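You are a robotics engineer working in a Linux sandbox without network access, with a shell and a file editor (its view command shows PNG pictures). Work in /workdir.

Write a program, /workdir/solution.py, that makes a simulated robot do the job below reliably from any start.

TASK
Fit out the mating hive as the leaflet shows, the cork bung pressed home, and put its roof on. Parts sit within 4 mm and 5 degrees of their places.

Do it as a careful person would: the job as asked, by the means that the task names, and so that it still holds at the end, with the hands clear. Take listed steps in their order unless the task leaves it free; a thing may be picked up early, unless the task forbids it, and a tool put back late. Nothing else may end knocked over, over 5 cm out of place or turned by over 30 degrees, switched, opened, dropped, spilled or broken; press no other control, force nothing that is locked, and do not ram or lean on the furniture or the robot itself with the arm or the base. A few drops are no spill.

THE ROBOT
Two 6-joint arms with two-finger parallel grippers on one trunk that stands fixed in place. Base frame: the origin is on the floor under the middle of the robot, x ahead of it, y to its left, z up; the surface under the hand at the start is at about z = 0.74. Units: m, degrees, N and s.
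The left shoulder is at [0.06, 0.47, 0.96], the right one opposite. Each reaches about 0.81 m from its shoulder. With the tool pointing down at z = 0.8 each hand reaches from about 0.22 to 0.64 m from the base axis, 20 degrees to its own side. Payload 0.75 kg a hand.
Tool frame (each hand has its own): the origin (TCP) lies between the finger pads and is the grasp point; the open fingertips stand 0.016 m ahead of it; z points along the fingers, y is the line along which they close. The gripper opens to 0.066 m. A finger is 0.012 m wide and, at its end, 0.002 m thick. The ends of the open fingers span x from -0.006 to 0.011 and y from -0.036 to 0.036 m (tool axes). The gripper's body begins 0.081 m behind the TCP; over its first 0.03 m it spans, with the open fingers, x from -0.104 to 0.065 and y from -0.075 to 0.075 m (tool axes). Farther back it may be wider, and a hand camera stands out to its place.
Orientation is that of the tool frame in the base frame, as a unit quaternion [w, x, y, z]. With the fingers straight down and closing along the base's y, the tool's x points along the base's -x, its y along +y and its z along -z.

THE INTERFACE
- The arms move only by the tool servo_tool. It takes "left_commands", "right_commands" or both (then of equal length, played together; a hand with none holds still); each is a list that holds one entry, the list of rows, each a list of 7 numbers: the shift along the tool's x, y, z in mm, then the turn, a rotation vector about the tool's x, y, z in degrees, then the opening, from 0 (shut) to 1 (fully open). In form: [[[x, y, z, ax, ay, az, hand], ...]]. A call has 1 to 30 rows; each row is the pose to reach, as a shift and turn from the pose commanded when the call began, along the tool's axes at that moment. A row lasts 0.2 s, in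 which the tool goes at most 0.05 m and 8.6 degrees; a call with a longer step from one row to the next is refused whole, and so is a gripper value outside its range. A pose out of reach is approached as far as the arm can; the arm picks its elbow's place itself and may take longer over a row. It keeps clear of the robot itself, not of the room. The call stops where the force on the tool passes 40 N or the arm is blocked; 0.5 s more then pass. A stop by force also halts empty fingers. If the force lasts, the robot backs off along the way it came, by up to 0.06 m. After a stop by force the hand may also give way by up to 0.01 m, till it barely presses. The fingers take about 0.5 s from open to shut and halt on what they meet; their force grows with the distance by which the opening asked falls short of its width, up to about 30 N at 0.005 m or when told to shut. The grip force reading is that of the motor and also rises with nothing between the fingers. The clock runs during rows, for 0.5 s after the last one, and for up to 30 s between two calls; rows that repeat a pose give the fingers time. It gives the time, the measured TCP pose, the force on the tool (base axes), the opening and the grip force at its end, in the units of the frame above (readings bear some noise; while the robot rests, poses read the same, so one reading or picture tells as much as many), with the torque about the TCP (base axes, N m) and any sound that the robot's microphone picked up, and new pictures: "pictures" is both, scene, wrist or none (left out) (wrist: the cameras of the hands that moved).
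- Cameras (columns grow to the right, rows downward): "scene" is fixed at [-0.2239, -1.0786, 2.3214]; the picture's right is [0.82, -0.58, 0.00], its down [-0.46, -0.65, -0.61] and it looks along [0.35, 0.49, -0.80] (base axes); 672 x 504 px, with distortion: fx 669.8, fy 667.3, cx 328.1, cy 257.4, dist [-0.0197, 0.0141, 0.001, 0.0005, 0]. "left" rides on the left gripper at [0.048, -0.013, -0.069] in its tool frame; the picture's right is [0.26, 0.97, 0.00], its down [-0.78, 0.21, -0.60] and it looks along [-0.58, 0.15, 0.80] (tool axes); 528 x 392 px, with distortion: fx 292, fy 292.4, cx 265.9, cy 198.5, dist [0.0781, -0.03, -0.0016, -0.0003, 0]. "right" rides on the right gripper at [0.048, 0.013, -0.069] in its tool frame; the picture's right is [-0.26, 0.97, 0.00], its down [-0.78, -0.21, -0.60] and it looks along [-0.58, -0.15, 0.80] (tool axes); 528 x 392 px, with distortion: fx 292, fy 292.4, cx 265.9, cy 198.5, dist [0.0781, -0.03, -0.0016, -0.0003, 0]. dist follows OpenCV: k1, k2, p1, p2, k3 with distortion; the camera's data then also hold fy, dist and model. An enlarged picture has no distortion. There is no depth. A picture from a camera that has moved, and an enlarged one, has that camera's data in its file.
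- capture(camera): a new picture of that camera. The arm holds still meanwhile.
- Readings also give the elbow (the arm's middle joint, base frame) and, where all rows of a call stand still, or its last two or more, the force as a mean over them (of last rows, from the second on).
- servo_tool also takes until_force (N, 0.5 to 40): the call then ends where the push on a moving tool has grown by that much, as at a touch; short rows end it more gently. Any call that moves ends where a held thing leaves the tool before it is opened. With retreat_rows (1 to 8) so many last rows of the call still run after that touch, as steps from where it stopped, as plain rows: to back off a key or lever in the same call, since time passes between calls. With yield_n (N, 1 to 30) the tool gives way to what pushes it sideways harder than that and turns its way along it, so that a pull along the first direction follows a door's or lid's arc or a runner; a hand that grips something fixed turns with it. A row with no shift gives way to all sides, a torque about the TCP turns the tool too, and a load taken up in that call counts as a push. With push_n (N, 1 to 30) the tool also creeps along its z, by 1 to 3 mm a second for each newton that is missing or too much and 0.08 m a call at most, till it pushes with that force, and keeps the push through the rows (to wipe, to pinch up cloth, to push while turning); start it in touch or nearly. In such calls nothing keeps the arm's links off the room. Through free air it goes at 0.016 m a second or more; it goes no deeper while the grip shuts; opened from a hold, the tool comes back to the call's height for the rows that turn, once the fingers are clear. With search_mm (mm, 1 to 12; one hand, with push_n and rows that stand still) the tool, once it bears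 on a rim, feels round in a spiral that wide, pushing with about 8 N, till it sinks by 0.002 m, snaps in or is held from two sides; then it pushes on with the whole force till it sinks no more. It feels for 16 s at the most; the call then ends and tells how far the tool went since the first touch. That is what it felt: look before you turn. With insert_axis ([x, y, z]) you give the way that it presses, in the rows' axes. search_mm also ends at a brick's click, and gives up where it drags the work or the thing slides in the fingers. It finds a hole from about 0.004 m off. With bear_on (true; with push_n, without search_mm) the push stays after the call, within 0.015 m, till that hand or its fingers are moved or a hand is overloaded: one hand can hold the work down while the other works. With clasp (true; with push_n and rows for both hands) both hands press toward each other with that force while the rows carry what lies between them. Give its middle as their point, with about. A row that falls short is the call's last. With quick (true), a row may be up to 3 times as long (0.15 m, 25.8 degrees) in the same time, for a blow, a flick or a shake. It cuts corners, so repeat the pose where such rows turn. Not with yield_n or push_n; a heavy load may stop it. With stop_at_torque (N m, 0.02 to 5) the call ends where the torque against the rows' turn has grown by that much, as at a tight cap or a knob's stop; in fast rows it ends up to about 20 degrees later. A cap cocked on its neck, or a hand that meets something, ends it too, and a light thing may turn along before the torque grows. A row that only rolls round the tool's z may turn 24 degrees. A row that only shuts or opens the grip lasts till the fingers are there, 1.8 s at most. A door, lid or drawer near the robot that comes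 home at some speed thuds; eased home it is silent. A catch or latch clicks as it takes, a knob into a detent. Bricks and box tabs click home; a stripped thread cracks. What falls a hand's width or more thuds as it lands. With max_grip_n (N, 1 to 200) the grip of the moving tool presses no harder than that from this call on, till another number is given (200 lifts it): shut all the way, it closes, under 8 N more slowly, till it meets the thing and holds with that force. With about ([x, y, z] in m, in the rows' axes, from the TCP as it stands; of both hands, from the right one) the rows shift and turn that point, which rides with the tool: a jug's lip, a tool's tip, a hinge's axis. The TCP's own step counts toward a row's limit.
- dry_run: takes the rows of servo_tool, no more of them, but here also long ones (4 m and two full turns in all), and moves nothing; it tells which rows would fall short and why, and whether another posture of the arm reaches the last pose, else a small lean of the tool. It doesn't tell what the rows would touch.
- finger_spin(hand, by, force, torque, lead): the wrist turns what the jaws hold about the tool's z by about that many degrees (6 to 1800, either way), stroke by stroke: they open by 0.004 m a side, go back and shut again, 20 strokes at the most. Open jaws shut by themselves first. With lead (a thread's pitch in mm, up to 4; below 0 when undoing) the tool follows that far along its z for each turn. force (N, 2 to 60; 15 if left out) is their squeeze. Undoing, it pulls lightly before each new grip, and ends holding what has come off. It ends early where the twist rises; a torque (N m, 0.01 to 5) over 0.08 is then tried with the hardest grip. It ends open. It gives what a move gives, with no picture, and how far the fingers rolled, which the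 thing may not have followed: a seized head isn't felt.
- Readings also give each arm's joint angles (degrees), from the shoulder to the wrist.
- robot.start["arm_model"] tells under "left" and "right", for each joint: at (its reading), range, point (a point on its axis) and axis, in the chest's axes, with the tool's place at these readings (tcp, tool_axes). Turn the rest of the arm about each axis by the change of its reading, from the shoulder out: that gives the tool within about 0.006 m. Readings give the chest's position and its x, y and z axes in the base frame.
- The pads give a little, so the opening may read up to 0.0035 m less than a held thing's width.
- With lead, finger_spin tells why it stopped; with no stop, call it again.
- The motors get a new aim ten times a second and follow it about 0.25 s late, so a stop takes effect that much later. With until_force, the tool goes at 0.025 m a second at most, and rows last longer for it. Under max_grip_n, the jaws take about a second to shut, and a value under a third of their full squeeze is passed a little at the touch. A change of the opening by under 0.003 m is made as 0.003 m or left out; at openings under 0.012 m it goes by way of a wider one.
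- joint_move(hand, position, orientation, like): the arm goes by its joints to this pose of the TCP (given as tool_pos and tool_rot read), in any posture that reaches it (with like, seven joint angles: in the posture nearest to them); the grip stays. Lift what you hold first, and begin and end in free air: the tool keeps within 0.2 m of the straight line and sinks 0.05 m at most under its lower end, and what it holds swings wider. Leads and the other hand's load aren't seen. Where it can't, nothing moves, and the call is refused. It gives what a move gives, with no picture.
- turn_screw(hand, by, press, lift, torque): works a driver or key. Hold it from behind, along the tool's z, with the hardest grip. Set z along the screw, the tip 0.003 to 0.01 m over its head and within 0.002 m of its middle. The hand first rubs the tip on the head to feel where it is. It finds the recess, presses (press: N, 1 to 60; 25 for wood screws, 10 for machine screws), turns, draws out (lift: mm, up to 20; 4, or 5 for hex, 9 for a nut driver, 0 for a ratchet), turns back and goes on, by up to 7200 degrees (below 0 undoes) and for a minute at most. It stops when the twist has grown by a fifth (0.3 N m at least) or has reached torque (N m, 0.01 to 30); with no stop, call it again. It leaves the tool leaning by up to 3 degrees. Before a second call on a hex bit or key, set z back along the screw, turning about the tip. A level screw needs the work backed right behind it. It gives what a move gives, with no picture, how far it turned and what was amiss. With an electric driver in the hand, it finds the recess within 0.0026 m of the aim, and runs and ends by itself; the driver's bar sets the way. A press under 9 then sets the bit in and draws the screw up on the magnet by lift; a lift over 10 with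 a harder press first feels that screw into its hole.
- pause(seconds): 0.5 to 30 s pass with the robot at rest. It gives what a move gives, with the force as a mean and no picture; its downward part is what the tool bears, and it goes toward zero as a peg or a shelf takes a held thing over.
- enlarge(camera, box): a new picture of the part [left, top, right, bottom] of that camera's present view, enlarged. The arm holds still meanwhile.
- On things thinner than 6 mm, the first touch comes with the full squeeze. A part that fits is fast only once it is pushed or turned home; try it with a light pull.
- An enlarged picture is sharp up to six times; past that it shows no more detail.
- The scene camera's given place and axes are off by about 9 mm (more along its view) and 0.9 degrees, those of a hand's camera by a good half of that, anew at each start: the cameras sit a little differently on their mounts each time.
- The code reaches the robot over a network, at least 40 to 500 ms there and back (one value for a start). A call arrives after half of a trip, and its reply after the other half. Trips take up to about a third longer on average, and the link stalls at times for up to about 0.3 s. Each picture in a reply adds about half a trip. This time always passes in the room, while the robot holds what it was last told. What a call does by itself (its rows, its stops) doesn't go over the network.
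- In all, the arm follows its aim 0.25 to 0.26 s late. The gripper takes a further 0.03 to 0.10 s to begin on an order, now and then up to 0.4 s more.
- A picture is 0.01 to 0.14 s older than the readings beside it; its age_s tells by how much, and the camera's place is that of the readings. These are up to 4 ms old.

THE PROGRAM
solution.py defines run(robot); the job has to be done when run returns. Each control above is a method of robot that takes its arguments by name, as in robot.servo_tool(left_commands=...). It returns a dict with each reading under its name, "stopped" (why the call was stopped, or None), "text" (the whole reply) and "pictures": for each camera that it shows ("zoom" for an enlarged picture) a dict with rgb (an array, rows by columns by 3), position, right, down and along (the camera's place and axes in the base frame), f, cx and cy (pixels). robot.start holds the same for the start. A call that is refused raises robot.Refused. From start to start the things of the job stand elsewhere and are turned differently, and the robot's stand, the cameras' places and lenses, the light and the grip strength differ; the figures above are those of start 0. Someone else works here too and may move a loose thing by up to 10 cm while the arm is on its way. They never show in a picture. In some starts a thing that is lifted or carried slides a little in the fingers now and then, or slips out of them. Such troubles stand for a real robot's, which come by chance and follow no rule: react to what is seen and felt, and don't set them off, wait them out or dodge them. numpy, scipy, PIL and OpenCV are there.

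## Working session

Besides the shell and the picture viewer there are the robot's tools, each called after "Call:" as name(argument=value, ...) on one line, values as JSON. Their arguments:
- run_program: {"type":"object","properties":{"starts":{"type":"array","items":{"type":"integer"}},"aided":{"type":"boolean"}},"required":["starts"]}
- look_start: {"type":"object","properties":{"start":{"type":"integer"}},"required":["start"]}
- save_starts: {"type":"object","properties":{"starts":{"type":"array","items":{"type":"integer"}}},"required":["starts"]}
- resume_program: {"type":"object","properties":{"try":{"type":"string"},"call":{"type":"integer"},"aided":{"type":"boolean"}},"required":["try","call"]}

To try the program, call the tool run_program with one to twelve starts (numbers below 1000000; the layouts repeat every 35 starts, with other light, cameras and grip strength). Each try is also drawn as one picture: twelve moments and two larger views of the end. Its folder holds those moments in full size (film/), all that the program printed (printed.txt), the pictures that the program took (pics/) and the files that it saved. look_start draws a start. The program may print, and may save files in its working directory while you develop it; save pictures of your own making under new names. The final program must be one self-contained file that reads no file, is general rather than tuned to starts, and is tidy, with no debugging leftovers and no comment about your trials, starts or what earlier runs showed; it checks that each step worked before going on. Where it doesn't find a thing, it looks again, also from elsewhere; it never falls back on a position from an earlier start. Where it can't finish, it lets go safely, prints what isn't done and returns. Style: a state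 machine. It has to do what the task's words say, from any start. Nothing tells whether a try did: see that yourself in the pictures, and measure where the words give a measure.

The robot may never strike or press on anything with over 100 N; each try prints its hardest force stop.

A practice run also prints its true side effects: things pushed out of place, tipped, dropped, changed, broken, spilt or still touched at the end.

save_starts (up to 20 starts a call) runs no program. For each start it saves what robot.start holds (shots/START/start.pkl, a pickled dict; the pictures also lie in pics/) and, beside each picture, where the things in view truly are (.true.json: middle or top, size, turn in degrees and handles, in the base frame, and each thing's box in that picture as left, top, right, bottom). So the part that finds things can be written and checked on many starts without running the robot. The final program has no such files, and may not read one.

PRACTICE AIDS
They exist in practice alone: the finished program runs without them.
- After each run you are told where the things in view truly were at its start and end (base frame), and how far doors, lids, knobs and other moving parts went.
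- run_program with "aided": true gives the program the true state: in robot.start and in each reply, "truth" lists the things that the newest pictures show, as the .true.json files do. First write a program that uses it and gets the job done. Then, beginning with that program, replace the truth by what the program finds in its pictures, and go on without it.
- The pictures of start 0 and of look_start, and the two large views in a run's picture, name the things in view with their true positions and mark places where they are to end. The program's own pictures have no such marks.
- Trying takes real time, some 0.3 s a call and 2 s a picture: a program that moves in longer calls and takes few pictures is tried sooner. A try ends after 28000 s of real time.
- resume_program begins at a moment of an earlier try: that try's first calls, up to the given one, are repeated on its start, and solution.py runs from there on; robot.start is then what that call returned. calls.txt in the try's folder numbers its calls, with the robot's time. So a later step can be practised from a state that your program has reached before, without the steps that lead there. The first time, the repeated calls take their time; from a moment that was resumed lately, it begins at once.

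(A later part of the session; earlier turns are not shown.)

```bash
cd /workdir && wc -l src/*.py dev/*.py
```

```text
   220 src/a_geometry.py
   125 src/b_parts.py
   220 src/c_vision.py
   134 src/d_belief.py
   307 src/e_arm.py
   248 src/f_cell.py
   233 src/g_plan.py
   192 src/h_find.py
   340 src/j_job.py
    21 dev/aided.py
    30 dev/bench.py
    16 dev/bench2.py
    11 dev/c1.py
    23 dev/c10.py
    11 dev/c11.py
     6 dev/c12.py
    20 dev/c13.py
    19 dev/c14.py
    15 dev/c2.py
     9 dev/c3.py
    13 dev/c4.py
    24 dev/c5.py
    27 dev/c6.py
    14 dev/c7.py
    47 dev/c8.py
    15 dev/c9.py
    10 dev/e1.py
     6 dev/e2.py
    16 dev/e3.py
    28 dev/e4.py
    54 dev/e5.py
     5 dev/ed.py
    31 dev/fake.py
    75 dev/geo.py
  2019 dev/hive.py
   115 dev/hooks.py
    21 dev/k1.py
    47 dev/k2.py
    22 dev/kin.py
    19 dev/kin2.py
    43 dev/lib0.py
    22 dev/mklay.py
    31 dev/offline.py
    10 dev/osum.py
    16 dev/plot.py
    32 dev/replay.py
     7 dev/study1.py
     9 dev/study2.py
    16 dev/study3.py
    12 dev/study4.py
    11 dev/study5.py
    11 dev/study6.py
    14 dev/study7.py
    11 dev/study8.py
    17 dev/t_cal.py
    10 dev/t_cal2.py
    20 dev/t_cal3.py
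    18 dev/t_cal4.py
    34 dev/t_find.py
    37 dev/t_find2.py
     7 dev/t_find3.py
    16 dev/t_fingers.py
    14 dev/t_jump.py
    12 dev/t_read.py
    13 dev/t_read2.py
    12 dev/t_read3.py
    17 dev/t_read4.py
    26 dev/t_tones.py
    23 dev/t_vent.py
     6 dev/truth.py
    17 dev/util.py
   177 dev/vis.py
    15 dev/x_collect.py
  5544 total
```

```bash
cd /workdir && cat src/a_geometry.py src/b_parts.py
```

```text
"""Fit out the mating hive.

Every part is a small solid model that is found, and then followed, by matching its edges in the
pictures. One Kalman filter holds the poses of the parts together with the errors of the arms and
cameras. A state machine takes the leaflet's steps in order and looks at the result of each.
Lengths are in millimetres and angles in degrees, except in twists (exp6, log6), which use radians.
"""
from collections import Counter, namedtuple
from contextlib import suppress
from functools import lru_cache

import cv2
import numpy as np
from scipy.spatial import ConvexHull, cKDTree
from scipy.spatial.transform import Rotation

BENCH = 740.0
EYE4 = np.eye(4)
norm = np.linalg.norm

# How paints differ from the bench's wood in brightness, in red over green and in green over blue.
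TINTS = {'wood': (0.15, -0.02, 0), 'green': (-0.25, -0.39, -0.07), 'zinc': (0.2, -0.23, -0.24), 'red': (-0.35, 0.07, -0.17),
         'white': (0.03, -0.17, -0.17), 'yellow': (0.03, -0.07, 0.45), 'orange': (-0.05, 0.27, 0.24)}


# ------------------------------------------------------------------------------------------ poses

def pose(position=(0, 0, 0), rotation=np.eye(3)):
    T = np.eye(4)
    T[:3, :3], T[:3, 3] = rotation, position
    return T


def shift(x=0.0, y=0.0, z=0.0):
    p = np.stack(np.broadcast_arrays(x, y, z), -1)
    T = np.tile(EYE4, p.shape[:-1] + (1, 1))
    T[..., :3, 3] = p
    return T


def turn(axis, angle):
    a = np.radians(angle)
    i, j = {'x': (1, 2), 'y': (2, 0), 'z': (0, 1)}[axis]
    T = np.tile(EYE4, np.shape(a) + (1, 1))
    T[..., i, i] = T[..., j, j] = np.cos(a)
    T[..., j, i], T[..., i, j] = np.sin(a), -np.sin(a)
    return T


def inv(T):
    out = T.copy()
    out[..., :3, :3] = R = np.swapaxes(T[..., :3, :3], -1, -2)
    out[..., :3, 3:] = -R @ T[..., :3, 3:]
    return out


def apply(T, points):
    return np.asarray(points) @ np.swapaxes(T[..., :3, :3], -1, -2) + T[..., None, :3, 3]


def exp6(twist):
    return pose(twist[:3], Rotation.from_rotvec(twist[3:]).as_matrix())


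def log6(T):
    return np.r_[T[:3, 3], Rotation.from_matrix(T[:3, :3]).as_rotvec()]


def adjoint(T):
    R = T[:3, :3]
    return np.block([[R, np.cross(T[:3, 3], R.T).T], [np.zeros((3, 3)), R]])


def apart(A, B):
    """Distance and angle between two poses."""
    twist = log6(inv(A) @ B)
    return norm(twist[:3]), np.degrees(norm(twist[3:]))


def between(A, B, shares):
    twist = log6(inv(A) @ B)
    return np.array([A @ exp6(twist * share) for share in shares])


def spread(length, angle):
    """Covariance of a twist from standard deviations (one for all axes, or one for each)."""
    return np.diag(np.r_[np.ones(3) * length, np.ones(3) * np.radians(angle)] ** 2)


def grid(*axes):
    return [a.ravel() for a in np.meshgrid(*axes, indexing='ij')]


# ----------------------------------------------------------------------------------------- solids

def cuboid(x0, x1, y0, y1, z0, z1):
    return np.stack(grid((x0, x1), (y0, y1), (z0, z1)), 1).astype(float)


def circle(radius, z, x=0.0, y=0.0):
    a = np.arange(24) * np.pi / 12
    return np.c_[x + radius * np.cos(a), y + radius * np.sin(a), np.full(24, z)]


def lathe(*radii_and_heights):
    return np.vstack([circle(r, z) for r, z in radii_and_heights])


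def prism(outline, axis, *levels):
    return np.vstack([np.insert(np.array(outline, float), axis, level, axis=1) for level in levels])


class Shape:
    """A union of convex solids, each given as (corners, paint), and closed marks as (points, normal).

    It keeps sample points along those edges that can show in a picture. A 'plain' solid shows none,
    a 'black' one only its outline."""

    def __init__(self, solids, marks=(), gap=2.5):
        hulls = [ConvexHull(corners) for corners, _ in solids]
        planes = [np.unique(hull.equations.round(5), axis=0) for hull in hulls]
        self.solids, self.marks, self.planes = solids, marks, np.vstack(planes)
        self.first = np.cumsum([0] + [len(p) for p in planes[:-1]])
        self.corners = np.vstack([corners for corners, _ in solids])
        self.low, self.high = self.corners.min(0), self.corners.max(0)
        self.middle, self.radius = (self.low + self.high) / 2, norm(self.high - self.low) / 2
        edges = []
        for k, hull in enumerate(hulls):
            normal = hull.equations[:, :3]
            for f, (triangle, neighbours) in enumerate(zip(hull.simplices, hull.neighbors)):
                edges += [(*hull.points[np.delete(triangle, m)].ravel(), *normal[f], *normal[g], k)
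                          for m, g in enumerate(neighbours) if g > f and normal[f] @ normal[g] < 0.9999]
        for points, normal in marks:
            edges += [(*a, *b, *normal, *normal, -1) for a, b in zip(points, np.roll(points, 1, axis=0))]
        edges = np.array(edges)
        count = np.maximum(1, np.round(norm(edges[:, 3:6] - edges[:, :3], axis=1) / gap)).astype(int)
        share = np.concatenate([(np.arange(n) + 0.5) / n for n in count])
        edges, count = np.repeat(edges, count, axis=0), np.repeat(count, count)
        run, n1, n2, solid = edges[:, 3:6] - edges[:, :3], edges[:, 6:9], edges[:, 9:12], edges[:, 12].astype(int)
        points = edges[:, :3] + share[:, None] * run
        paint = np.array([name for _, name in solids] + ['mark'])

        def neighbour(side):
            depth = self.depths(points + 0.15 * side)
            depth[solid >= 0, solid[solid >= 0]] = 1
            return depth.min(1) < 0, paint[depth.argmin(1)] == paint[solid]

        (covered, _), (in1, like1), (in2, like2) = neighbour(n1 + n2), neighbour(n1 - n2), neighbour(n2 - n1)
        seam = ~covered & (in1 & like1 | in2 & like2)
        keep = ((solid < 0) | ~(seam | in1 & in2)) & (paint[solid] != 'plain')
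        self.points, self.n1, self.n2 = points[keep], n1[keep], n2[keep]
        self.tangents = (run / norm(run, axis=1, keepdims=True))[keep]
        self.lengths = (norm(run, axis=1) / count)[keep]
        self.rounded = (((n1 * n2).sum(1) > 0.94) & (solid >= 0) | (paint[solid] == 'black'))[keep]
        cell = min(14.0, self.radius / 4)
        self.probes = points[np.unique(np.round(points / cell), axis=0, return_index=True)[1]]

    def spots(self):
        """For each paint of known colour, a dozen points inside the solids that bear it."""
        inside = {}
        for corners, paint in self.solids:
            inside.setdefault(paint, []).extend((corners + corners.mean(0)) / 2)
        return {paint: np.array(points)[np.linspace(0, len(points) - 1, 12).astype(int)]
                for paint, points in inside.items() if paint in TINTS}

    def depths(self, points):
        return np.maximum.reduceat(points @ self.planes[:, :3].T + self.planes[:, 3], self.first, axis=1)

    def distance(self, points, limit):
        """A lower bound of the points' distances from the shape; good up to the limit."""
        out = norm(np.maximum(np.maximum(self.low - points, points - self.high), 0), axis=-1)
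        near = out < limit
        close = points[near]
        if len(close):
            inner = np.concatenate([self.depths(close[i:i + 4000]).min(1) for i in range(0, len(close), 4000)])
            out[near] = np.where(out[near] > 0, np.maximum(inner, out[near]), inner)
        return out

    def hides(self, points, eyes):
        """Whether the shape stands between each point and its eye."""
        ray = eyes - points
        length = norm(ray, axis=1, keepdims=True)
        ray = ray / length
        along = np.clip(((self.middle - points) * ray).sum(1, keepdims=True), 0, length)
        out = norm(points + along * ray - self.middle, axis=1) < self.radius
        if out.any():
            slope = ray[out] @ self.planes[:, :3].T
            slope[np.abs(slope) < 1e-9] = 1e-9
            cut = -(points[out] @ self.planes[:, :3].T + self.planes[:, 3] + 0.1) / slope
            enter = np.maximum.reduceat(np.where(slope < 0, cut, 0.3), self.first, axis=1)
            leave = np.minimum.reduceat(np.where(slope > 0, cut, length[out]), self.first, axis=1)
            out[out] = (np.maximum(enter, 0.3) < leave).any(1)
        return out

    def showing(self, eye):
        """Indices of the edge samples that show from the eye."""
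        front1, front2 = (((eye - self.points) * n).sum(1) > 0 for n in (self.n1, self.n2))
        index = np.flatnonzero(np.where(self.rounded, front1 ^ front2, front1 | front2))
        return index[~self.hides(self.points[index], eye)]


def hidden(points, eyes, bodies):
    """Whether any of the bodies, given as (shape, pose), stands between each point and its eye."""
    out = np.zeros(len(points), bool)
    for shape, T in bodies:
        back = inv(T)
        out |= shape.hides(apply(back, points), apply(back, eyes))
    return out


def clearance(points, radii, bodies, limit=30.0):
    """For each set of balls (the last axis but one) its least distance from the bodies, up to the limit."""
    out = np.full(points.shape[:-2], limit)
    flat = points.reshape(-1, 3)
    low, high, reach = flat.min(0), flat.max(0), limit + np.max(radii)
    for shape, T in bodies:
        middle = apply(T, shape.middle)[0]
        if norm(middle - np.clip(middle, low, high)) < shape.radius + reach:
            out = np.minimum(out, (shape.distance(apply(inv(T), points), limit + radii) - radii).min(-1))
    return out


# ------------------------------------------------------------------------------------------ parts

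UP, FRONT = (0, 0, 1), (0, -1, 0)
PINCH = shift(2.8, 0, 12)           # where the fingertips hold a thing, in the tool's frame
DOWN = turn('y', 180)               # the tool points down and closes along y
HALF_TURN, ROUND = turn('z', [0, 180]), turn('z', np.arange(0, 360, 15))
BAR_TOP = 123.4                     # of a frame that hangs in the box or in the stand
STAND_SLOTS, STAND_GATES = (75, 25, -25, -75), (110, 12.5)

Grip = namedtuple('Grip', 'tool width cost leeway', defaults=(0.0,))
Kind = namedtuple('Kind', 'shape symmetry grips rests gates berths falls', defaults=(EYE4[None], (), (EYE4,), (), (), ()))


def grips(point, heading, width, leans, cost=0.0, upright=0, cants=(0,)):
    """Tool poses that pinch a point across the heading, leaning about the line of closing, or canted against it."""
    return [Grip(shift(*point) @ turn('z', heading) @ turn('y', lean) @ turn('x', cant) @ DOWN @ flip @ inv(PINCH), width,
                 cost + ((lean - upright) / 30) ** 2 + abs(cant) / 2) for lean in leans for cant in cants for flip in HALF_TURN]


def notched_rails(notches, end, foot):
    """The two rails, in the box and in the stand, whose notches take the frames' bars."""
    cuts = [-end] + sorted(x + side * 8.9 for x in notches for side in (-1, 1)) + [end]
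    solids = []
    for side in (-1, 1):
        solids.append((cuboid(-end, end, side * 57.5, side * 65.6, foot, 111.6), 'wood'))
        for a, b in zip(cuts[::2], cuts[1::2]):
            tooth = [(a, 111.6), (b, 111.6), (b, 122), (b - 2.6 * (b < end), 124.5), (a + 2.6 * (a > -end), 124.5), (a, 122)]
            solids.append((prism(tooth, 1, side * 57.5, side * 65.6), 'wood'))
    return solids


def box_shape():
    solids = notched_rails((-79, -45, -11, 23), 104.2, 12) + [
        (cuboid(-108, 108, -99.5, 69.5, 0, 12), 'green'), (cuboid(35, 39, -57.5, 57.5, 70, 91.3), 'wood'),
        (cuboid(39, 96, -57.5, 57.5, 70, 77), 'wood')]
    for s in (-1, 1):
        solids += [(cuboid(-108, 108, s * 65.6, s * 69.5, 12, 130.5), 'green'),
                   (cuboid(s * 104.2, s * 108, -65.6, 65.6, 12, 130.5), 'green'),
                   (cuboid(s * 96, s * 104.2, -57.5, 57.5, 12, 124.5), 'wood'),
                   (cuboid(-45 + s * 25.8, -45 + s * 31, -77, -69.5, 12, 70), 'rail'),
                   (cuboid(-45 + s * 20, -45 + s * 25.8, -77, -73.5, 12, 62), 'rail')]
        guide = [(23 + s * 2.4, 12), (23 + s * 7.4, 12), (23 + s * 7.4, 108), (23 + s * 2.4, 101)]
        solids += [(prism(guide, 1, side * 52.1, side * 57.5), 'wood') for side in (-1, 1)]
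    label = prism([(22.5, 46), (68.5, 46), (68.5, 92), (22.5, 92)], 1, -69.5)
    return Shape(solids, [(label, FRONT)], 4)


def stand_shape():
    solids = notched_rails(STAND_SLOTS, 100, 94.3) + [(cuboid(-100, 100, -69.3, 69.3, 0, 7.7), 'wood')]
    for s in (-1, 1):
        solids.append((cuboid(-100, 100, s * 65.6, s * 69.5, 94.3, 124.5), 'wood'))
        solids += [(cuboid(end * 85.2, end * 100, s * 58.2, s * 69.3, 7.7, 94.3), 'wood') for end in (-1, 1)]
    return Shape(solids, gap=4)


def feeder_shape():
    a = np.radians(np.arange(0, 91, 18))
    corner = np.c_[23.3 + 3.7 * np.cos(a), 52.3 + 3.7 * np.sin(a)]
    solids = [(cuboid(-24.1, 24.1, -53.1, 53.1, 0, 4), 'white'), (cuboid(-24.1, 24.1, -1.9, 1.9, 4, 44), 'white')]
    for s in (-1, 1):
        end = np.vstack([corner[1:], corner[1:] * (-1, 1)]) * (1, s)
        solids += [(cuboid(s * 24.1, s * 27, -53.4, 53.4, 2, 44), 'white'), (prism(end, 2, 2, 44), 'white')]
    return Shape(solids)


def frame_shape():
    solids = [(cuboid(-7.9, 7.9, -64.3, 64.3, -11.2, 0), 'wood'), (cuboid(-5.6, 5.6, -48.7, 48.7, -100.3, -94.9), 'wood'),
              (cuboid(-1, 1, -43.3, 43.3, -94.9, -11.2), 'wax')]
    return Shape(solids + [(cuboid(-5.6, 5.6, s * 43.3, s * 48.7, -94.9, -11.2), 'wood') for s in (-1, 1)])


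def catalogue():
    leans = (-45, -35, -24, -12, 0, 12, 24, 35, 45)
    one_way = (0, 12, 24, 35, 45, 55)
    bar = [grip for y in (0, -25, 25) for grip in grips((0, y, -4), 90, 15.8, leans, abs(y) / 40)]
    walls = [(x, 63.5 * s, 0) for x in (-62, -28, 6, 48, 75) for s in (-1, 1)] + [(102 * s, y, 90) for y in (-35, 0, 35) for s in (-1, 1)]
    wall = [grip for x, y, heading in walls for grip in grips((x, y, 118), heading, 12, (-45, -24, 0, 24, 45))]
    slots = [('stand', shift(x, 0, BAR_TOP), STAND_GATES) for x in STAND_SLOTS]
    plate = [(-22, 0), (22, 0), (24.9, 3), (24.9, 84), (-24.9, 84), (-24.9, 3)]
    return {
        'box': Kind(box_shape(), grips=wall),
        'stand': Kind(stand_shape()),
        'block': Kind(Shape([(cuboid(-40, 40, -50, 50, 0, 4.5), 'wood'), (cuboid(-40, 40, 0, 50, 4.5, 35), 'wood'),
                             (cuboid(-40, 40, -42, -32.6, 4.5, 35), 'wood'), (cuboid(-40, 40, -27.4, -18, 4.5, 35), 'wood')],
                            [(circle(8.4, 35, 0, 25), UP)])),
        'feeder': Kind(feeder_shape(), HALF_TURN,
                       grips((0, 0, 35), 0, 3.8, leans + (-55, 55)) + grips((0, 0, 33), 90, 54, leans + (-55, 55), 0.5), gates=(47.5,)),
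        'float': Kind(Shape([(lathe((21, 0), (22, 1), (22, 7), (21, 8)), 'wood'), (lathe((7, 8), (7, 34), (5, 36)), 'wood')]),
                      ROUND, grips((0, 0, 26), 0, 14, one_way), gates=(40,)),
        'excluder': Kind(Shape([(cuboid(-7.9, 7.9, -64.3, 64.3, -11.2, 0), 'red'), (cuboid(-1.5, 1.5, -56, 56, -109, -11.2), 'steel')]),
                         HALF_TURN, bar, (), (110, 93.5, 18.5), slots),
        'frame': Kind(frame_shape(), HALF_TURN, bar, (), (107.5, 18.5), slots),
        'slide': Kind(Shape([(prism(plate, 1, -2.6, 0), 'yellow'), (cuboid(-7.7, 7.7, -25, -2.6, 67, 83), 'yellow')],
                            [(prism([(-15, 4), (15, 4), (15, 22), (-15, 22)], 1, -2.6), FRONT)], 2),
                      grips=grips((0, -15, 75), 90, 15.6, (-65, -55, -45, -35, -24, -12, -4), upright=-20)
                      + grips((0, -3, 66), 90, 49.8, (25, 35, 45, 55), 0.5, 35)
                      + grips((0, -3, 62), 90, 49.8, (70, 90, 110), 0.5, 75, (0, -10, 10, -20, 20)),
                      rests=(turn('x', 71.5), turn('x', -90)), falls=(turn('x', 41),), gates=(117, 56.5),
                      berths=[('block', shift(0, -30, 4.5) @ flip @ shift(y=1.3), (30.5,)) for flip in HALF_TURN]),
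        'crown board': Kind(Shape([(cuboid(-103, 103, -64.5, 64.5, 0, 6), 'wood'), (cuboid(-7.3, 7.3, -20.8, 20.8, 6, 23.5), 'red')],
                                  [(circle(11.6, 6, 67.5), UP), (circle(7.6, 6, -62), UP)]),
                            grips=grips((0, 0, 15), 90, 14.6, leans) + grips((0, 0, 15), 0, 42, leans, 0.6), gates=(6,),
                            berths=[('stand', shift(x, 0, 124.5) @ turn('z', a), ()) for x in (-40, 0, 40) for a in (60, 90, 120)]),
        'cork': Kind(Shape([(lathe((10.5, 0), (11.5, 6)), 'plain'), (lathe((15, 6), (15, 20), (13, 22)), 'wood')], gap=2),
                     ROUND, grips((0, 0, 14.5), 0, 30, one_way), gates=(6,)),
        'cage': Kind(Shape([(lathe((6.8, 0), (6.8, 50)), 'orange'), (lathe((10.9, 50), (10.9, 65), (8.9, 67)), 'orange')], gap=2),
                     ROUND, grips((0, 0, 58.5), 0, 21.8, one_way) + grips((0, 0, 58.5), 0, 21.8, (70, 85, 100), 3, 70), rests=(EYE4, turn('x', 85.3)), gates=(50,),
                     berths=[('block', shift(0, 25, 4.5), (30.5,))]),
        'roof': Kind(Shape([(cuboid(-120.5, 120.5, -81.8, 81.8, 37, 41.5), 'zinc'), (cuboid(-118, 118, -78, 78, 0, 37), 'skirt'),
                            (cuboid(-28.8, 28.8, -6.9, 6.9, 41.5, 62), 'red')], gap=4), HALF_TURN,
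                     grips((0, 0, 52), 0, 16.5, leans) + grips((0, 0, 52), 90, 57.6, leans, 1.0), gates=(27, 9.5)),
    }


# The leaflet's steps: each part, what it goes into, and where. The box has the feeder at +x and its entrance at -y.
STEPS = [('feeder', 'box', shift(67.5, 0, 77.3)),
         ('float', 'feeder', shift(0, -27.6, 4.1)), ('float', 'feeder', shift(0, 27.6, 4.1)),
         ('excluder', 'box', shift(23, 0, BAR_TOP)),
         ('frame', 'box', shift(-11, 0, BAR_TOP)), ('frame', 'box', shift(-45, 0, BAR_TOP)), ('frame', 'box', shift(-79, 0, BAR_TOP)),
         ('slide', 'box', shift(-45, -70.2, 13.5)),
         ('crown board', 'box', shift(0, 0, 124.6)),
         ('cork', 'crown board', shift(67.5, 0, 0)), ('cage', 'crown board', shift(-62, 0, -44)),
         ('roof', 'box', shift(0, 0, 121))]
```

```bash
cd /workdir && cat src/c_vision.py src/d_belief.py
```

```text
# ----------------------------------------------------------------------------------------- vision

Match = namedtuple('Match', 'pose score evidence information pull')
Outline = namedtuple('Outline', 'pixels normals lengths scale jacobian')


class View:
    """One picture, free of distortion. Poses given to it are in its camera's frame."""

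    def __init__(self, rgb, focal=1.0, centre=(0, 0)):
        self.rgb, self.focal, self.centre = rgb, focal, np.array(centre)
        self.size = np.array(rgb.shape[1::-1])
        log = np.log(cv2.GaussianBlur(rgb.astype(np.float32), (0, 0), 0.8) + 25)
        self.tones = np.dstack([log.mean(2), 1.2 * (log[..., 0] - log[..., 1]), 0.8 * (log[..., 1] - log[..., 2])])
        soft = cv2.GaussianBlur(self.tones, (0, 0), 0.8)
        self.slopes = cv2.Sobel(soft, -1, 1, 0) / 8, cv2.Sobel(soft, -1, 0, 1) / 8
        self.faint = 0.004 + 1.5 * float(np.median(norm(np.dstack(self.slopes), axis=2)))
        self._half = self._bins = None

    @classmethod
    def of(cls, picture):
        rgb, f, cx, cy = picture['rgb'], picture['f'], picture['cx'], picture['cy']
        if 'dist' in picture:
            lens, ideal = (np.array([[f, 0, cx], [0, fy, cy], [0, 0, 1]]) for fy in (picture['fy'], f))
            maps = cv2.initUndistortRectifyMap(lens, np.array(picture['dist'], float), None, ideal, rgb.shape[1::-1], cv2.CV_32FC1)
            rgb = cv2.remap(rgb, *maps, cv2.INTER_CUBIC, borderMode=cv2.BORDER_REPLICATE)
        return cls(rgb, f, (cx, cy))

    def half(self):
        if self._half is None:
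            w, h = self.size // 2
            small = cv2.resize(self.rgb[:2 * h, :2 * w].astype(np.float32), (w, h), interpolation=cv2.INTER_AREA)
            self._half = View(small, self.focal / 2, (self.centre - 0.5) / 2)
        return self._half

    def wood(self):
        """The tones of the bench."""
        tones = self.tones[::4, ::4].reshape(-1, 3)
        woody = (np.abs(tones[:, 1:] - (0.23, 0.26)) < (0.15, 0.11)).all(1)
        return np.median(tones[woody] if woody.mean() > 0.05 else tones, axis=0)

    def painted(self, points, paint):
        """How well the picture bears out a paint at these points; above 0.1 it does. Glare tells nothing against it."""
        uv = self.pixels(points)[None]
        like = likeness(self.read(self.tones, uv) - self.wood(), paint) + 0.27 * (paint == 'wood')
        return np.maximum(like, np.where(self.read(self.rgb, uv).max(2) > 248, 0.25, -1)).mean()

    def pixels(self, points):
        return self.centre + self.focal * points[..., :2] / np.maximum(points[..., 2:], 1)

    def shows(self, points, border=3):
        uv = self.pixels(points)
        return (points[..., 2] > 20) & (uv > border).all(-1) & (uv < self.size - 1 - border).all(-1)

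    @staticmethod
    def read(image, uv):
        uv = uv.astype(np.float32)
        return cv2.remap(image, uv[..., 0], uv[..., 1], cv2.INTER_LINEAR, borderMode=cv2.BORDER_REPLICATE)

    def edginess(self, across, along):
        """Near 1 on a clear edge of the wanted direction, about 0 on texture, below 0 on one that crosses it."""
        across, along = norm(across, axis=-1), norm(along, axis=-1)
        return (across - along) / (np.hypot(across, along) + self.faint)

    def bins(self):
        if self._bins is None:
            gx, gy = self.slopes
            turns = [(float(np.cos(a)), float(np.sin(a))) for a in np.arange(8) * np.pi / 8]
            self._bins = [cv2.GaussianBlur(self.edginess(c * gx + s * gy, c * gy - s * gx), (0, 0), 0.6) for c, s in turns]
        return self._bins

    def samples(self, shape, M, bodies):
        index = shape.showing(inv(M)[:3, 3])
        points = apply(M, shape.points[index])
        inside = self.shows(points)
        return index[inside][~hidden(points[inside], np.zeros(3), bodies)]

    def outline(self, shape, M, index):
        """The samples in the picture, and how far each moves across its edge for a twist of the shape."""
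        points, run = apply(M, shape.points[index]), shape.tangents[index] @ M[:3, :3].T
        depth = np.maximum(points[:, 2:], 1)
        flat = run[:, :2] - points[:, :2] * run[:, 2:] / depth
        stretch, scale = norm(flat, axis=1) + 1e-9, self.focal / depth[:, 0]
        normals = np.c_[-flat[:, 1], flat[:, 0]] / stretch[:, None]
        push = np.c_[normals, -(normals * points[:, :2] / depth).sum(1)] @ M[:3, :3] * scale[:, None]
        return Outline(self.pixels(points), normals, stretch * scale * shape.lengths[index], scale,
                       np.c_[push, np.cross(shape.points[index], push)])

    def nearest_edges(self, line, width, low, high):
        """For each sample, the offset along its normal of the likeliest edge between the bounds, and how clear that is."""
        steps = np.arange(-int(2 * width) - 3, int(2 * width) + 4)
        across = line.pixels[:, None] + steps[:, None] * line.normals[:, None]
        along = (line.normals[:, ::-1] * (1, -1))[:, None]
        profile = sum(self.read(self.tones, across + k * along) for k in (-1.5, 0, 1.5)) / 3
        slope = norm(profile[:, 2:] - profile[:, :-2], axis=2) / 2
        mid = slope[:, 1:-1]
        clear = ((mid >= slope[:, 2:]) & (mid > slope[:, :-2])) * mid / (mid + 2 * self.faint)
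        clear *= (steps[2:-2] > low[:, None]) & (steps[2:-2] < high[:, None])
        best, row = (clear * np.exp(-0.5 * (steps[2:-2] / width) ** 2)).argmax(1), np.arange(len(mid))
        a, b, c = (slope[row, best + k] for k in range(3))
        return steps[best + 2] + np.clip(0.5 * (a - c) / (a - 2 * b + c - 1e-9), -0.5, 0.5), clear[row, best]

    def support(self, line):
        """The picture's edginess at each sample."""
        slack = np.maximum(0.5, 0.25 * line.scale)[:, None, None] * np.array([-1, 0, 1])[:, None]
        gx, gy = (self.read(g, line.pixels[:, None] + slack * line.normals[:, None]) for g in self.slopes)
        c, s = line.normals.T[..., None, None]
        return self.edginess(c * gx + s * gy, c * gy - s * gx).max(1)

    def refine(self, shape, M, expected, covariance, bodies, widths):
        """Pull the shape onto the picture's edges, held back by what is known of its pose."""
        prior = np.linalg.inv(covariance)
        for k, width in enumerate(widths):
            if k % 3 == 0:
                index = self.samples(shape, M, bodies)
                if len(index) < 10:
                    return None
            line = self.outline(shape, M, index)
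            width = max(width, 0.45 * np.median(line.scale))
            lengths, low, high = claims(line)
            offset, clear = self.nearest_edges(line, width, low - 0.3 * width, high + 0.3 * width)
            trust = clear * lengths / np.maximum(12, 10 * line.scale) / (0.1 + (0.15 * line.scale) ** 2)
            J, drift, step = line.jacobian, log6(inv(expected) @ M), np.zeros(6)
            for _ in range(4):
                weight = trust / (1 + (2 * (offset - J @ step) / width) ** 2) ** 2
                information, pull = J.T @ (J * weight[:, None]), J.T @ (weight * offset)
                step = np.linalg.solve(information + prior, pull - prior @ drift)
            M = M @ exp6(step)
        line = self.outline(shape, M, index)
        lengths, support = claims(line)[0], self.support(line)
        return Match(M, np.average(support, weights=lengths), lengths @ (support - 0.25), information, pull - information @ step)

    def sweep(self, line, reach):
        """The outline's mean edginess for every shift of up to reach pixels."""
        size = 2 * reach + 1
        every = slice(None, None, 1 + len(line.pixels) // 240)
        direction = np.round(np.arctan2(line.normals[every, 1], line.normals[every, 0]) * 8 / np.pi).astype(int) % 8
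        corner = np.round(line.pixels[every]).astype(int)
        padded = [cv2.copyMakeBorder(b, reach, reach, reach, reach, cv2.BORDER_CONSTANT) for b in self.bins()]
        total = np.zeros((size, size), np.float32)
        for k, (u, v), length in zip(direction, corner, line.lengths[every].tolist()):
            total += length * padded[k][v:v + size, u:u + size]
        return total / line.lengths[every].sum()

    def match(self, shape, M, covariance, bodies):
        """The best match of a shape that is expected at M with this covariance, or None.

        Shifts across the picture are swept; the two widest of the other directions are sampled."""
        index = self.samples(shape, M, bodies)
        if len(index) < 10:
            return None
        middle = shape.points[index].mean(0)
        x, y, z = apply(M, middle)[0]
        lens = self.focal / z * np.array([[1, 0, -x / z], [0, 1, -y / z]]) @ M[:3, :3]
        lens = np.c_[lens, np.cross(middle, lens)]
        blur = lens @ covariance @ lens.T + np.eye(2)
        root = square_root(covariance - covariance @ lens.T @ np.linalg.solve(blur, lens @ covariance))
        line = self.outline(shape, M, index)
        _, sizes, modes = np.linalg.svd(line.jacobian @ root / np.sqrt(len(index)), False)
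        reach, view, coarse = 3 * np.sqrt(np.linalg.eigvalsh(blur)[1]), self, 1
        while max(reach, 5 * sizes[0]) > 25 * coarse and shape.radius * view.focal > 60 * z:
            view, coarse = view.half(), 2 * coarse
        n = int(min(reach / coarse, 120)) + 1
        moves = coarse * np.stack(grid(*[np.arange(-n, n + 1)] * 2)[::-1], 1)
        costs, starts = moves @ np.linalg.inv(blur), []
        counts = np.minimum(sizes[:2] / coarse * 1.2, (7, 3)).astype(int)
        for draw in np.stack(grid(*[np.arange(-c, c + 1) * 2.6 / (c + 0.5) for c in counts]), 1):
            trial = M @ exp6(root @ modes[:2].T @ draw)
            inside = index[view.shows(apply(trial, shape.points[index]), 0)]
            if 2 * len(inside) > len(index):
                merit = view.sweep(view.outline(shape, trial, inside), n)
                merit = merit - 0.005 * ((costs * moves).sum(1).reshape(merit.shape) + draw @ draw)
                starts += [(merit.flat[k], trial @ exp6(covariance @ lens.T @ costs[k])) for k in peaks(merit, 2)]
        starts.sort(key=lambda start: -start[0])
        widths = np.geomspace(np.clip(min(sizes[0], max(sizes[2], coarse)) + 1.5 * coarse, 2.5, 9), 1.5, 6)
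        found = [self.refine(shape, start, M, covariance, bodies, widths) for _, start in starts[:4]]
        found = [m._replace(evidence=m.evidence / claims(line)[0].sum()) for m in found if m]
        return max(found, key=lambda m: m.evidence - 0.004 * surprise(M, m.pose, covariance), default=None)


def likeness(tint, paint):
    """How much more a colour, given as its difference from the bench's, is like the paint than the bench is."""
    own = np.array(TINTS[paint], np.float32)
    scale = np.float32([0.35, 1, 1]) / np.float32(0.11 + 0.2 * norm(own[1:]))
    like, bench = (np.exp(-0.5 * ((scale * (colour - own)) ** 2).sum(-1)) for colour in (tint, 0))
    return (like - bench) * (0.4 if paint == 'wood' else 1)


def claims(line):
    """Edges that run side by side compete for what the picture shows.

    For each sample: its share of its length, and how far its claim reaches to either side."""
    near = cKDTree(line.pixels).query(line.pixels, min(14, len(line.pixels)))[1]
    offsets, normals = line.pixels[near] - line.pixels[:, None], line.normals[:, None]
    across, along = (offsets * normals).sum(2), (offsets * normals[..., ::-1] * (1, -1)).sum(2)
    reach = (line.lengths[near] + line.lengths[:, None]) / 2
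    overlap = np.clip(reach - np.abs(along), 0, np.minimum(line.lengths[near], line.lengths[:, None])) / line.lengths[:, None]
    overlap *= np.abs((line.normals[near] * normals).sum(2)) > 0.9
    crowd = (overlap * np.exp(-0.5 * (across / 1.8) ** 2)).sum(1)
    low, high = (np.where((overlap > 0.25) & (side * across > 1), np.abs(across), 99).min(1) * side / 2 for side in (-1, 1))
    return line.lengths / np.maximum(crowd, 1), low, high


def square_root(covariance):
    values, vectors = np.linalg.eigh(covariance)
    return vectors * np.sqrt(np.maximum(values, 0))


def peaks(image, count):
    """Flat indices of the highest local maxima."""
    image = image.astype(np.float32)
    tops = np.flatnonzero(image >= cv2.dilate(image, np.ones((5, 5), np.uint8)))
    return tops[np.argsort(-image.ravel()[tops])[:count]]


def surprise(expected, found, covariance):
    twist = log6(inv(expected) @ found)
    return twist @ np.linalg.solve(covariance, twist)


# ----------------------------------------------------------------------------------------- belief

class Belief:
    """A Kalman filter over small corrections to a tree of poses."""
    SIZE = 200

    def __init__(self):
        self.covariance, self.nodes = np.zeros((self.SIZE, self.SIZE)), []

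    def enrol(self, node, covariance):
        start = self.nodes[-1].slot.stop if self.nodes else 0
        node.belief, node.slot = self, slice(start, start + len(covariance))
        self.covariance[node.slot, node.slot] = covariance
        self.nodes.append(node)

    def correct(self, node, camera, match, noise):
        """Take in a match of the node as the camera sees it, which bears this further noise."""
        J, P, total = node.seen_from(camera)[1], self.covariance, np.zeros(self.SIZE)
        gain = P @ J.T @ np.linalg.inv(np.eye(6) + match.information @ (J @ P @ J.T + noise))
        for _ in range(3):
            off = log6(inv(camera.pose @ match.pose) @ node.pose) - J @ total
            step = gain @ (match.pull - match.information @ off) - total
            total += step
            for each in self.nodes:
                each.nudge(step[each.slot])
        P -= gain @ match.information @ J @ P
        P[:] = (P + P.T) / 2


class Node:
    """A pose relative to a parent node, or to the base frame."""

    def __init__(self, belief, parent, local, covariance):
        self.parent, self.local = parent, local
        belief.enrol(self, covariance)

    @property
    def pose(self):
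        return self.parent.pose @ self.local if self.parent else self.local

    def sensitivity(self):
        return np.eye(6)

    def nudge(self, step):
        self.local = self.local @ exp6(step)

    def jacobian(self):
        J = adjoint(inv(self.local)) @ self.parent.jacobian() if self.parent else np.zeros((6, Belief.SIZE))
        J[:, self.slot] += self.sensitivity()
        return J

    def seen_from(self, other):
        """This pose in the other node's frame, with its Jacobian."""
        if other is None:
            return self.pose, self.jacobian()
        M = inv(other.pose) @ self.pose
        return M, self.jacobian() - adjoint(inv(M)) @ other.jacobian()

    def doubt(self, other):
        J = self.seen_from(other)[1]
        return J @ self.belief.covariance @ J.T

    def loosen(self, covariance, keep=1.0):
        P = self.belief.covariance
        P[self.slot] *= keep
        P[:, self.slot] *= keep
        P[self.slot, self.slot] += covariance


def spread_in(frame, length, angle):
    """Like spread, with the deviations along and about the axes of a frame other than the twist's own."""
    return adjoint(frame) @ spread(length, angle) @ adjoint(frame).T


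class Site(namedtuple('Site', 'base local gates')):
    """A place for a thing, in another thing or else in the base frame.

    The gates are the heights over it at which the thing, on its way down, enters something narrow."""

    @property
    def pose(self):
        return self.base.pose @ self.local if self.base else self.local

    @property
    def bases(self):
        return [self.base] + self.base.bases if self.base else []

    @property
    def rise(self):
        return max(self.gates, default=20) + 12


class Thing(Node):
    def __init__(self, belief, name, kind):
        super().__init__(belief, None, EYE4, np.zeros((6, 6)))
        self.name, self.kind, self.shape = name, kind, kind.shape
        self.site = self.holder = None
        self.missed = False         # by the latest picture that should have shown it

    @property
    def known(self):
        return bool(self.holder or self.site and (not self.site.base or self.site.base.known))

    @property
    def bases(self):
        """What the thing rests in, what that rests in, and so on."""
        return self.site.bases if self.site else []

    @property
    def whereabouts(self):
        return self.site._replace(local=self.local) if self.site else Site(None, self.pose, ())

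    def play(self, size):
        """Covariance of a slip in the fingers, or of a push where the thing rests, of about this size."""
        if self.holder:
            return spread_in(inv(self.local) @ PINCH, size * np.array([1, 0.2, 1]), size * np.array([0.4, 1.5, 0.4]))
        lift = min(size, 5) * (0.6 if self.site.base or self.pose[2, 2] < 0.99 else 0.05)
        return spread_in(pose(rotation=self.pose[:3, :3].T), (size, size, lift), (lift, lift, size))

    def rest(self, site, size):
        self.site, self.holder, self.missed = site, None, False
        self.parent, self.local = site.base, site.local
        self.loosen(self.play(size), keep=0)

    def forget(self):
        self.local = self.pose
        self.site = self.holder = self.parent = None

    def hold(self, arm, grip):
        self.site, self.holder = None, arm
        self.parent, self.local = arm.tool, inv(grip.tool)
        self.loosen(self.play(1.5), keep=0)
```

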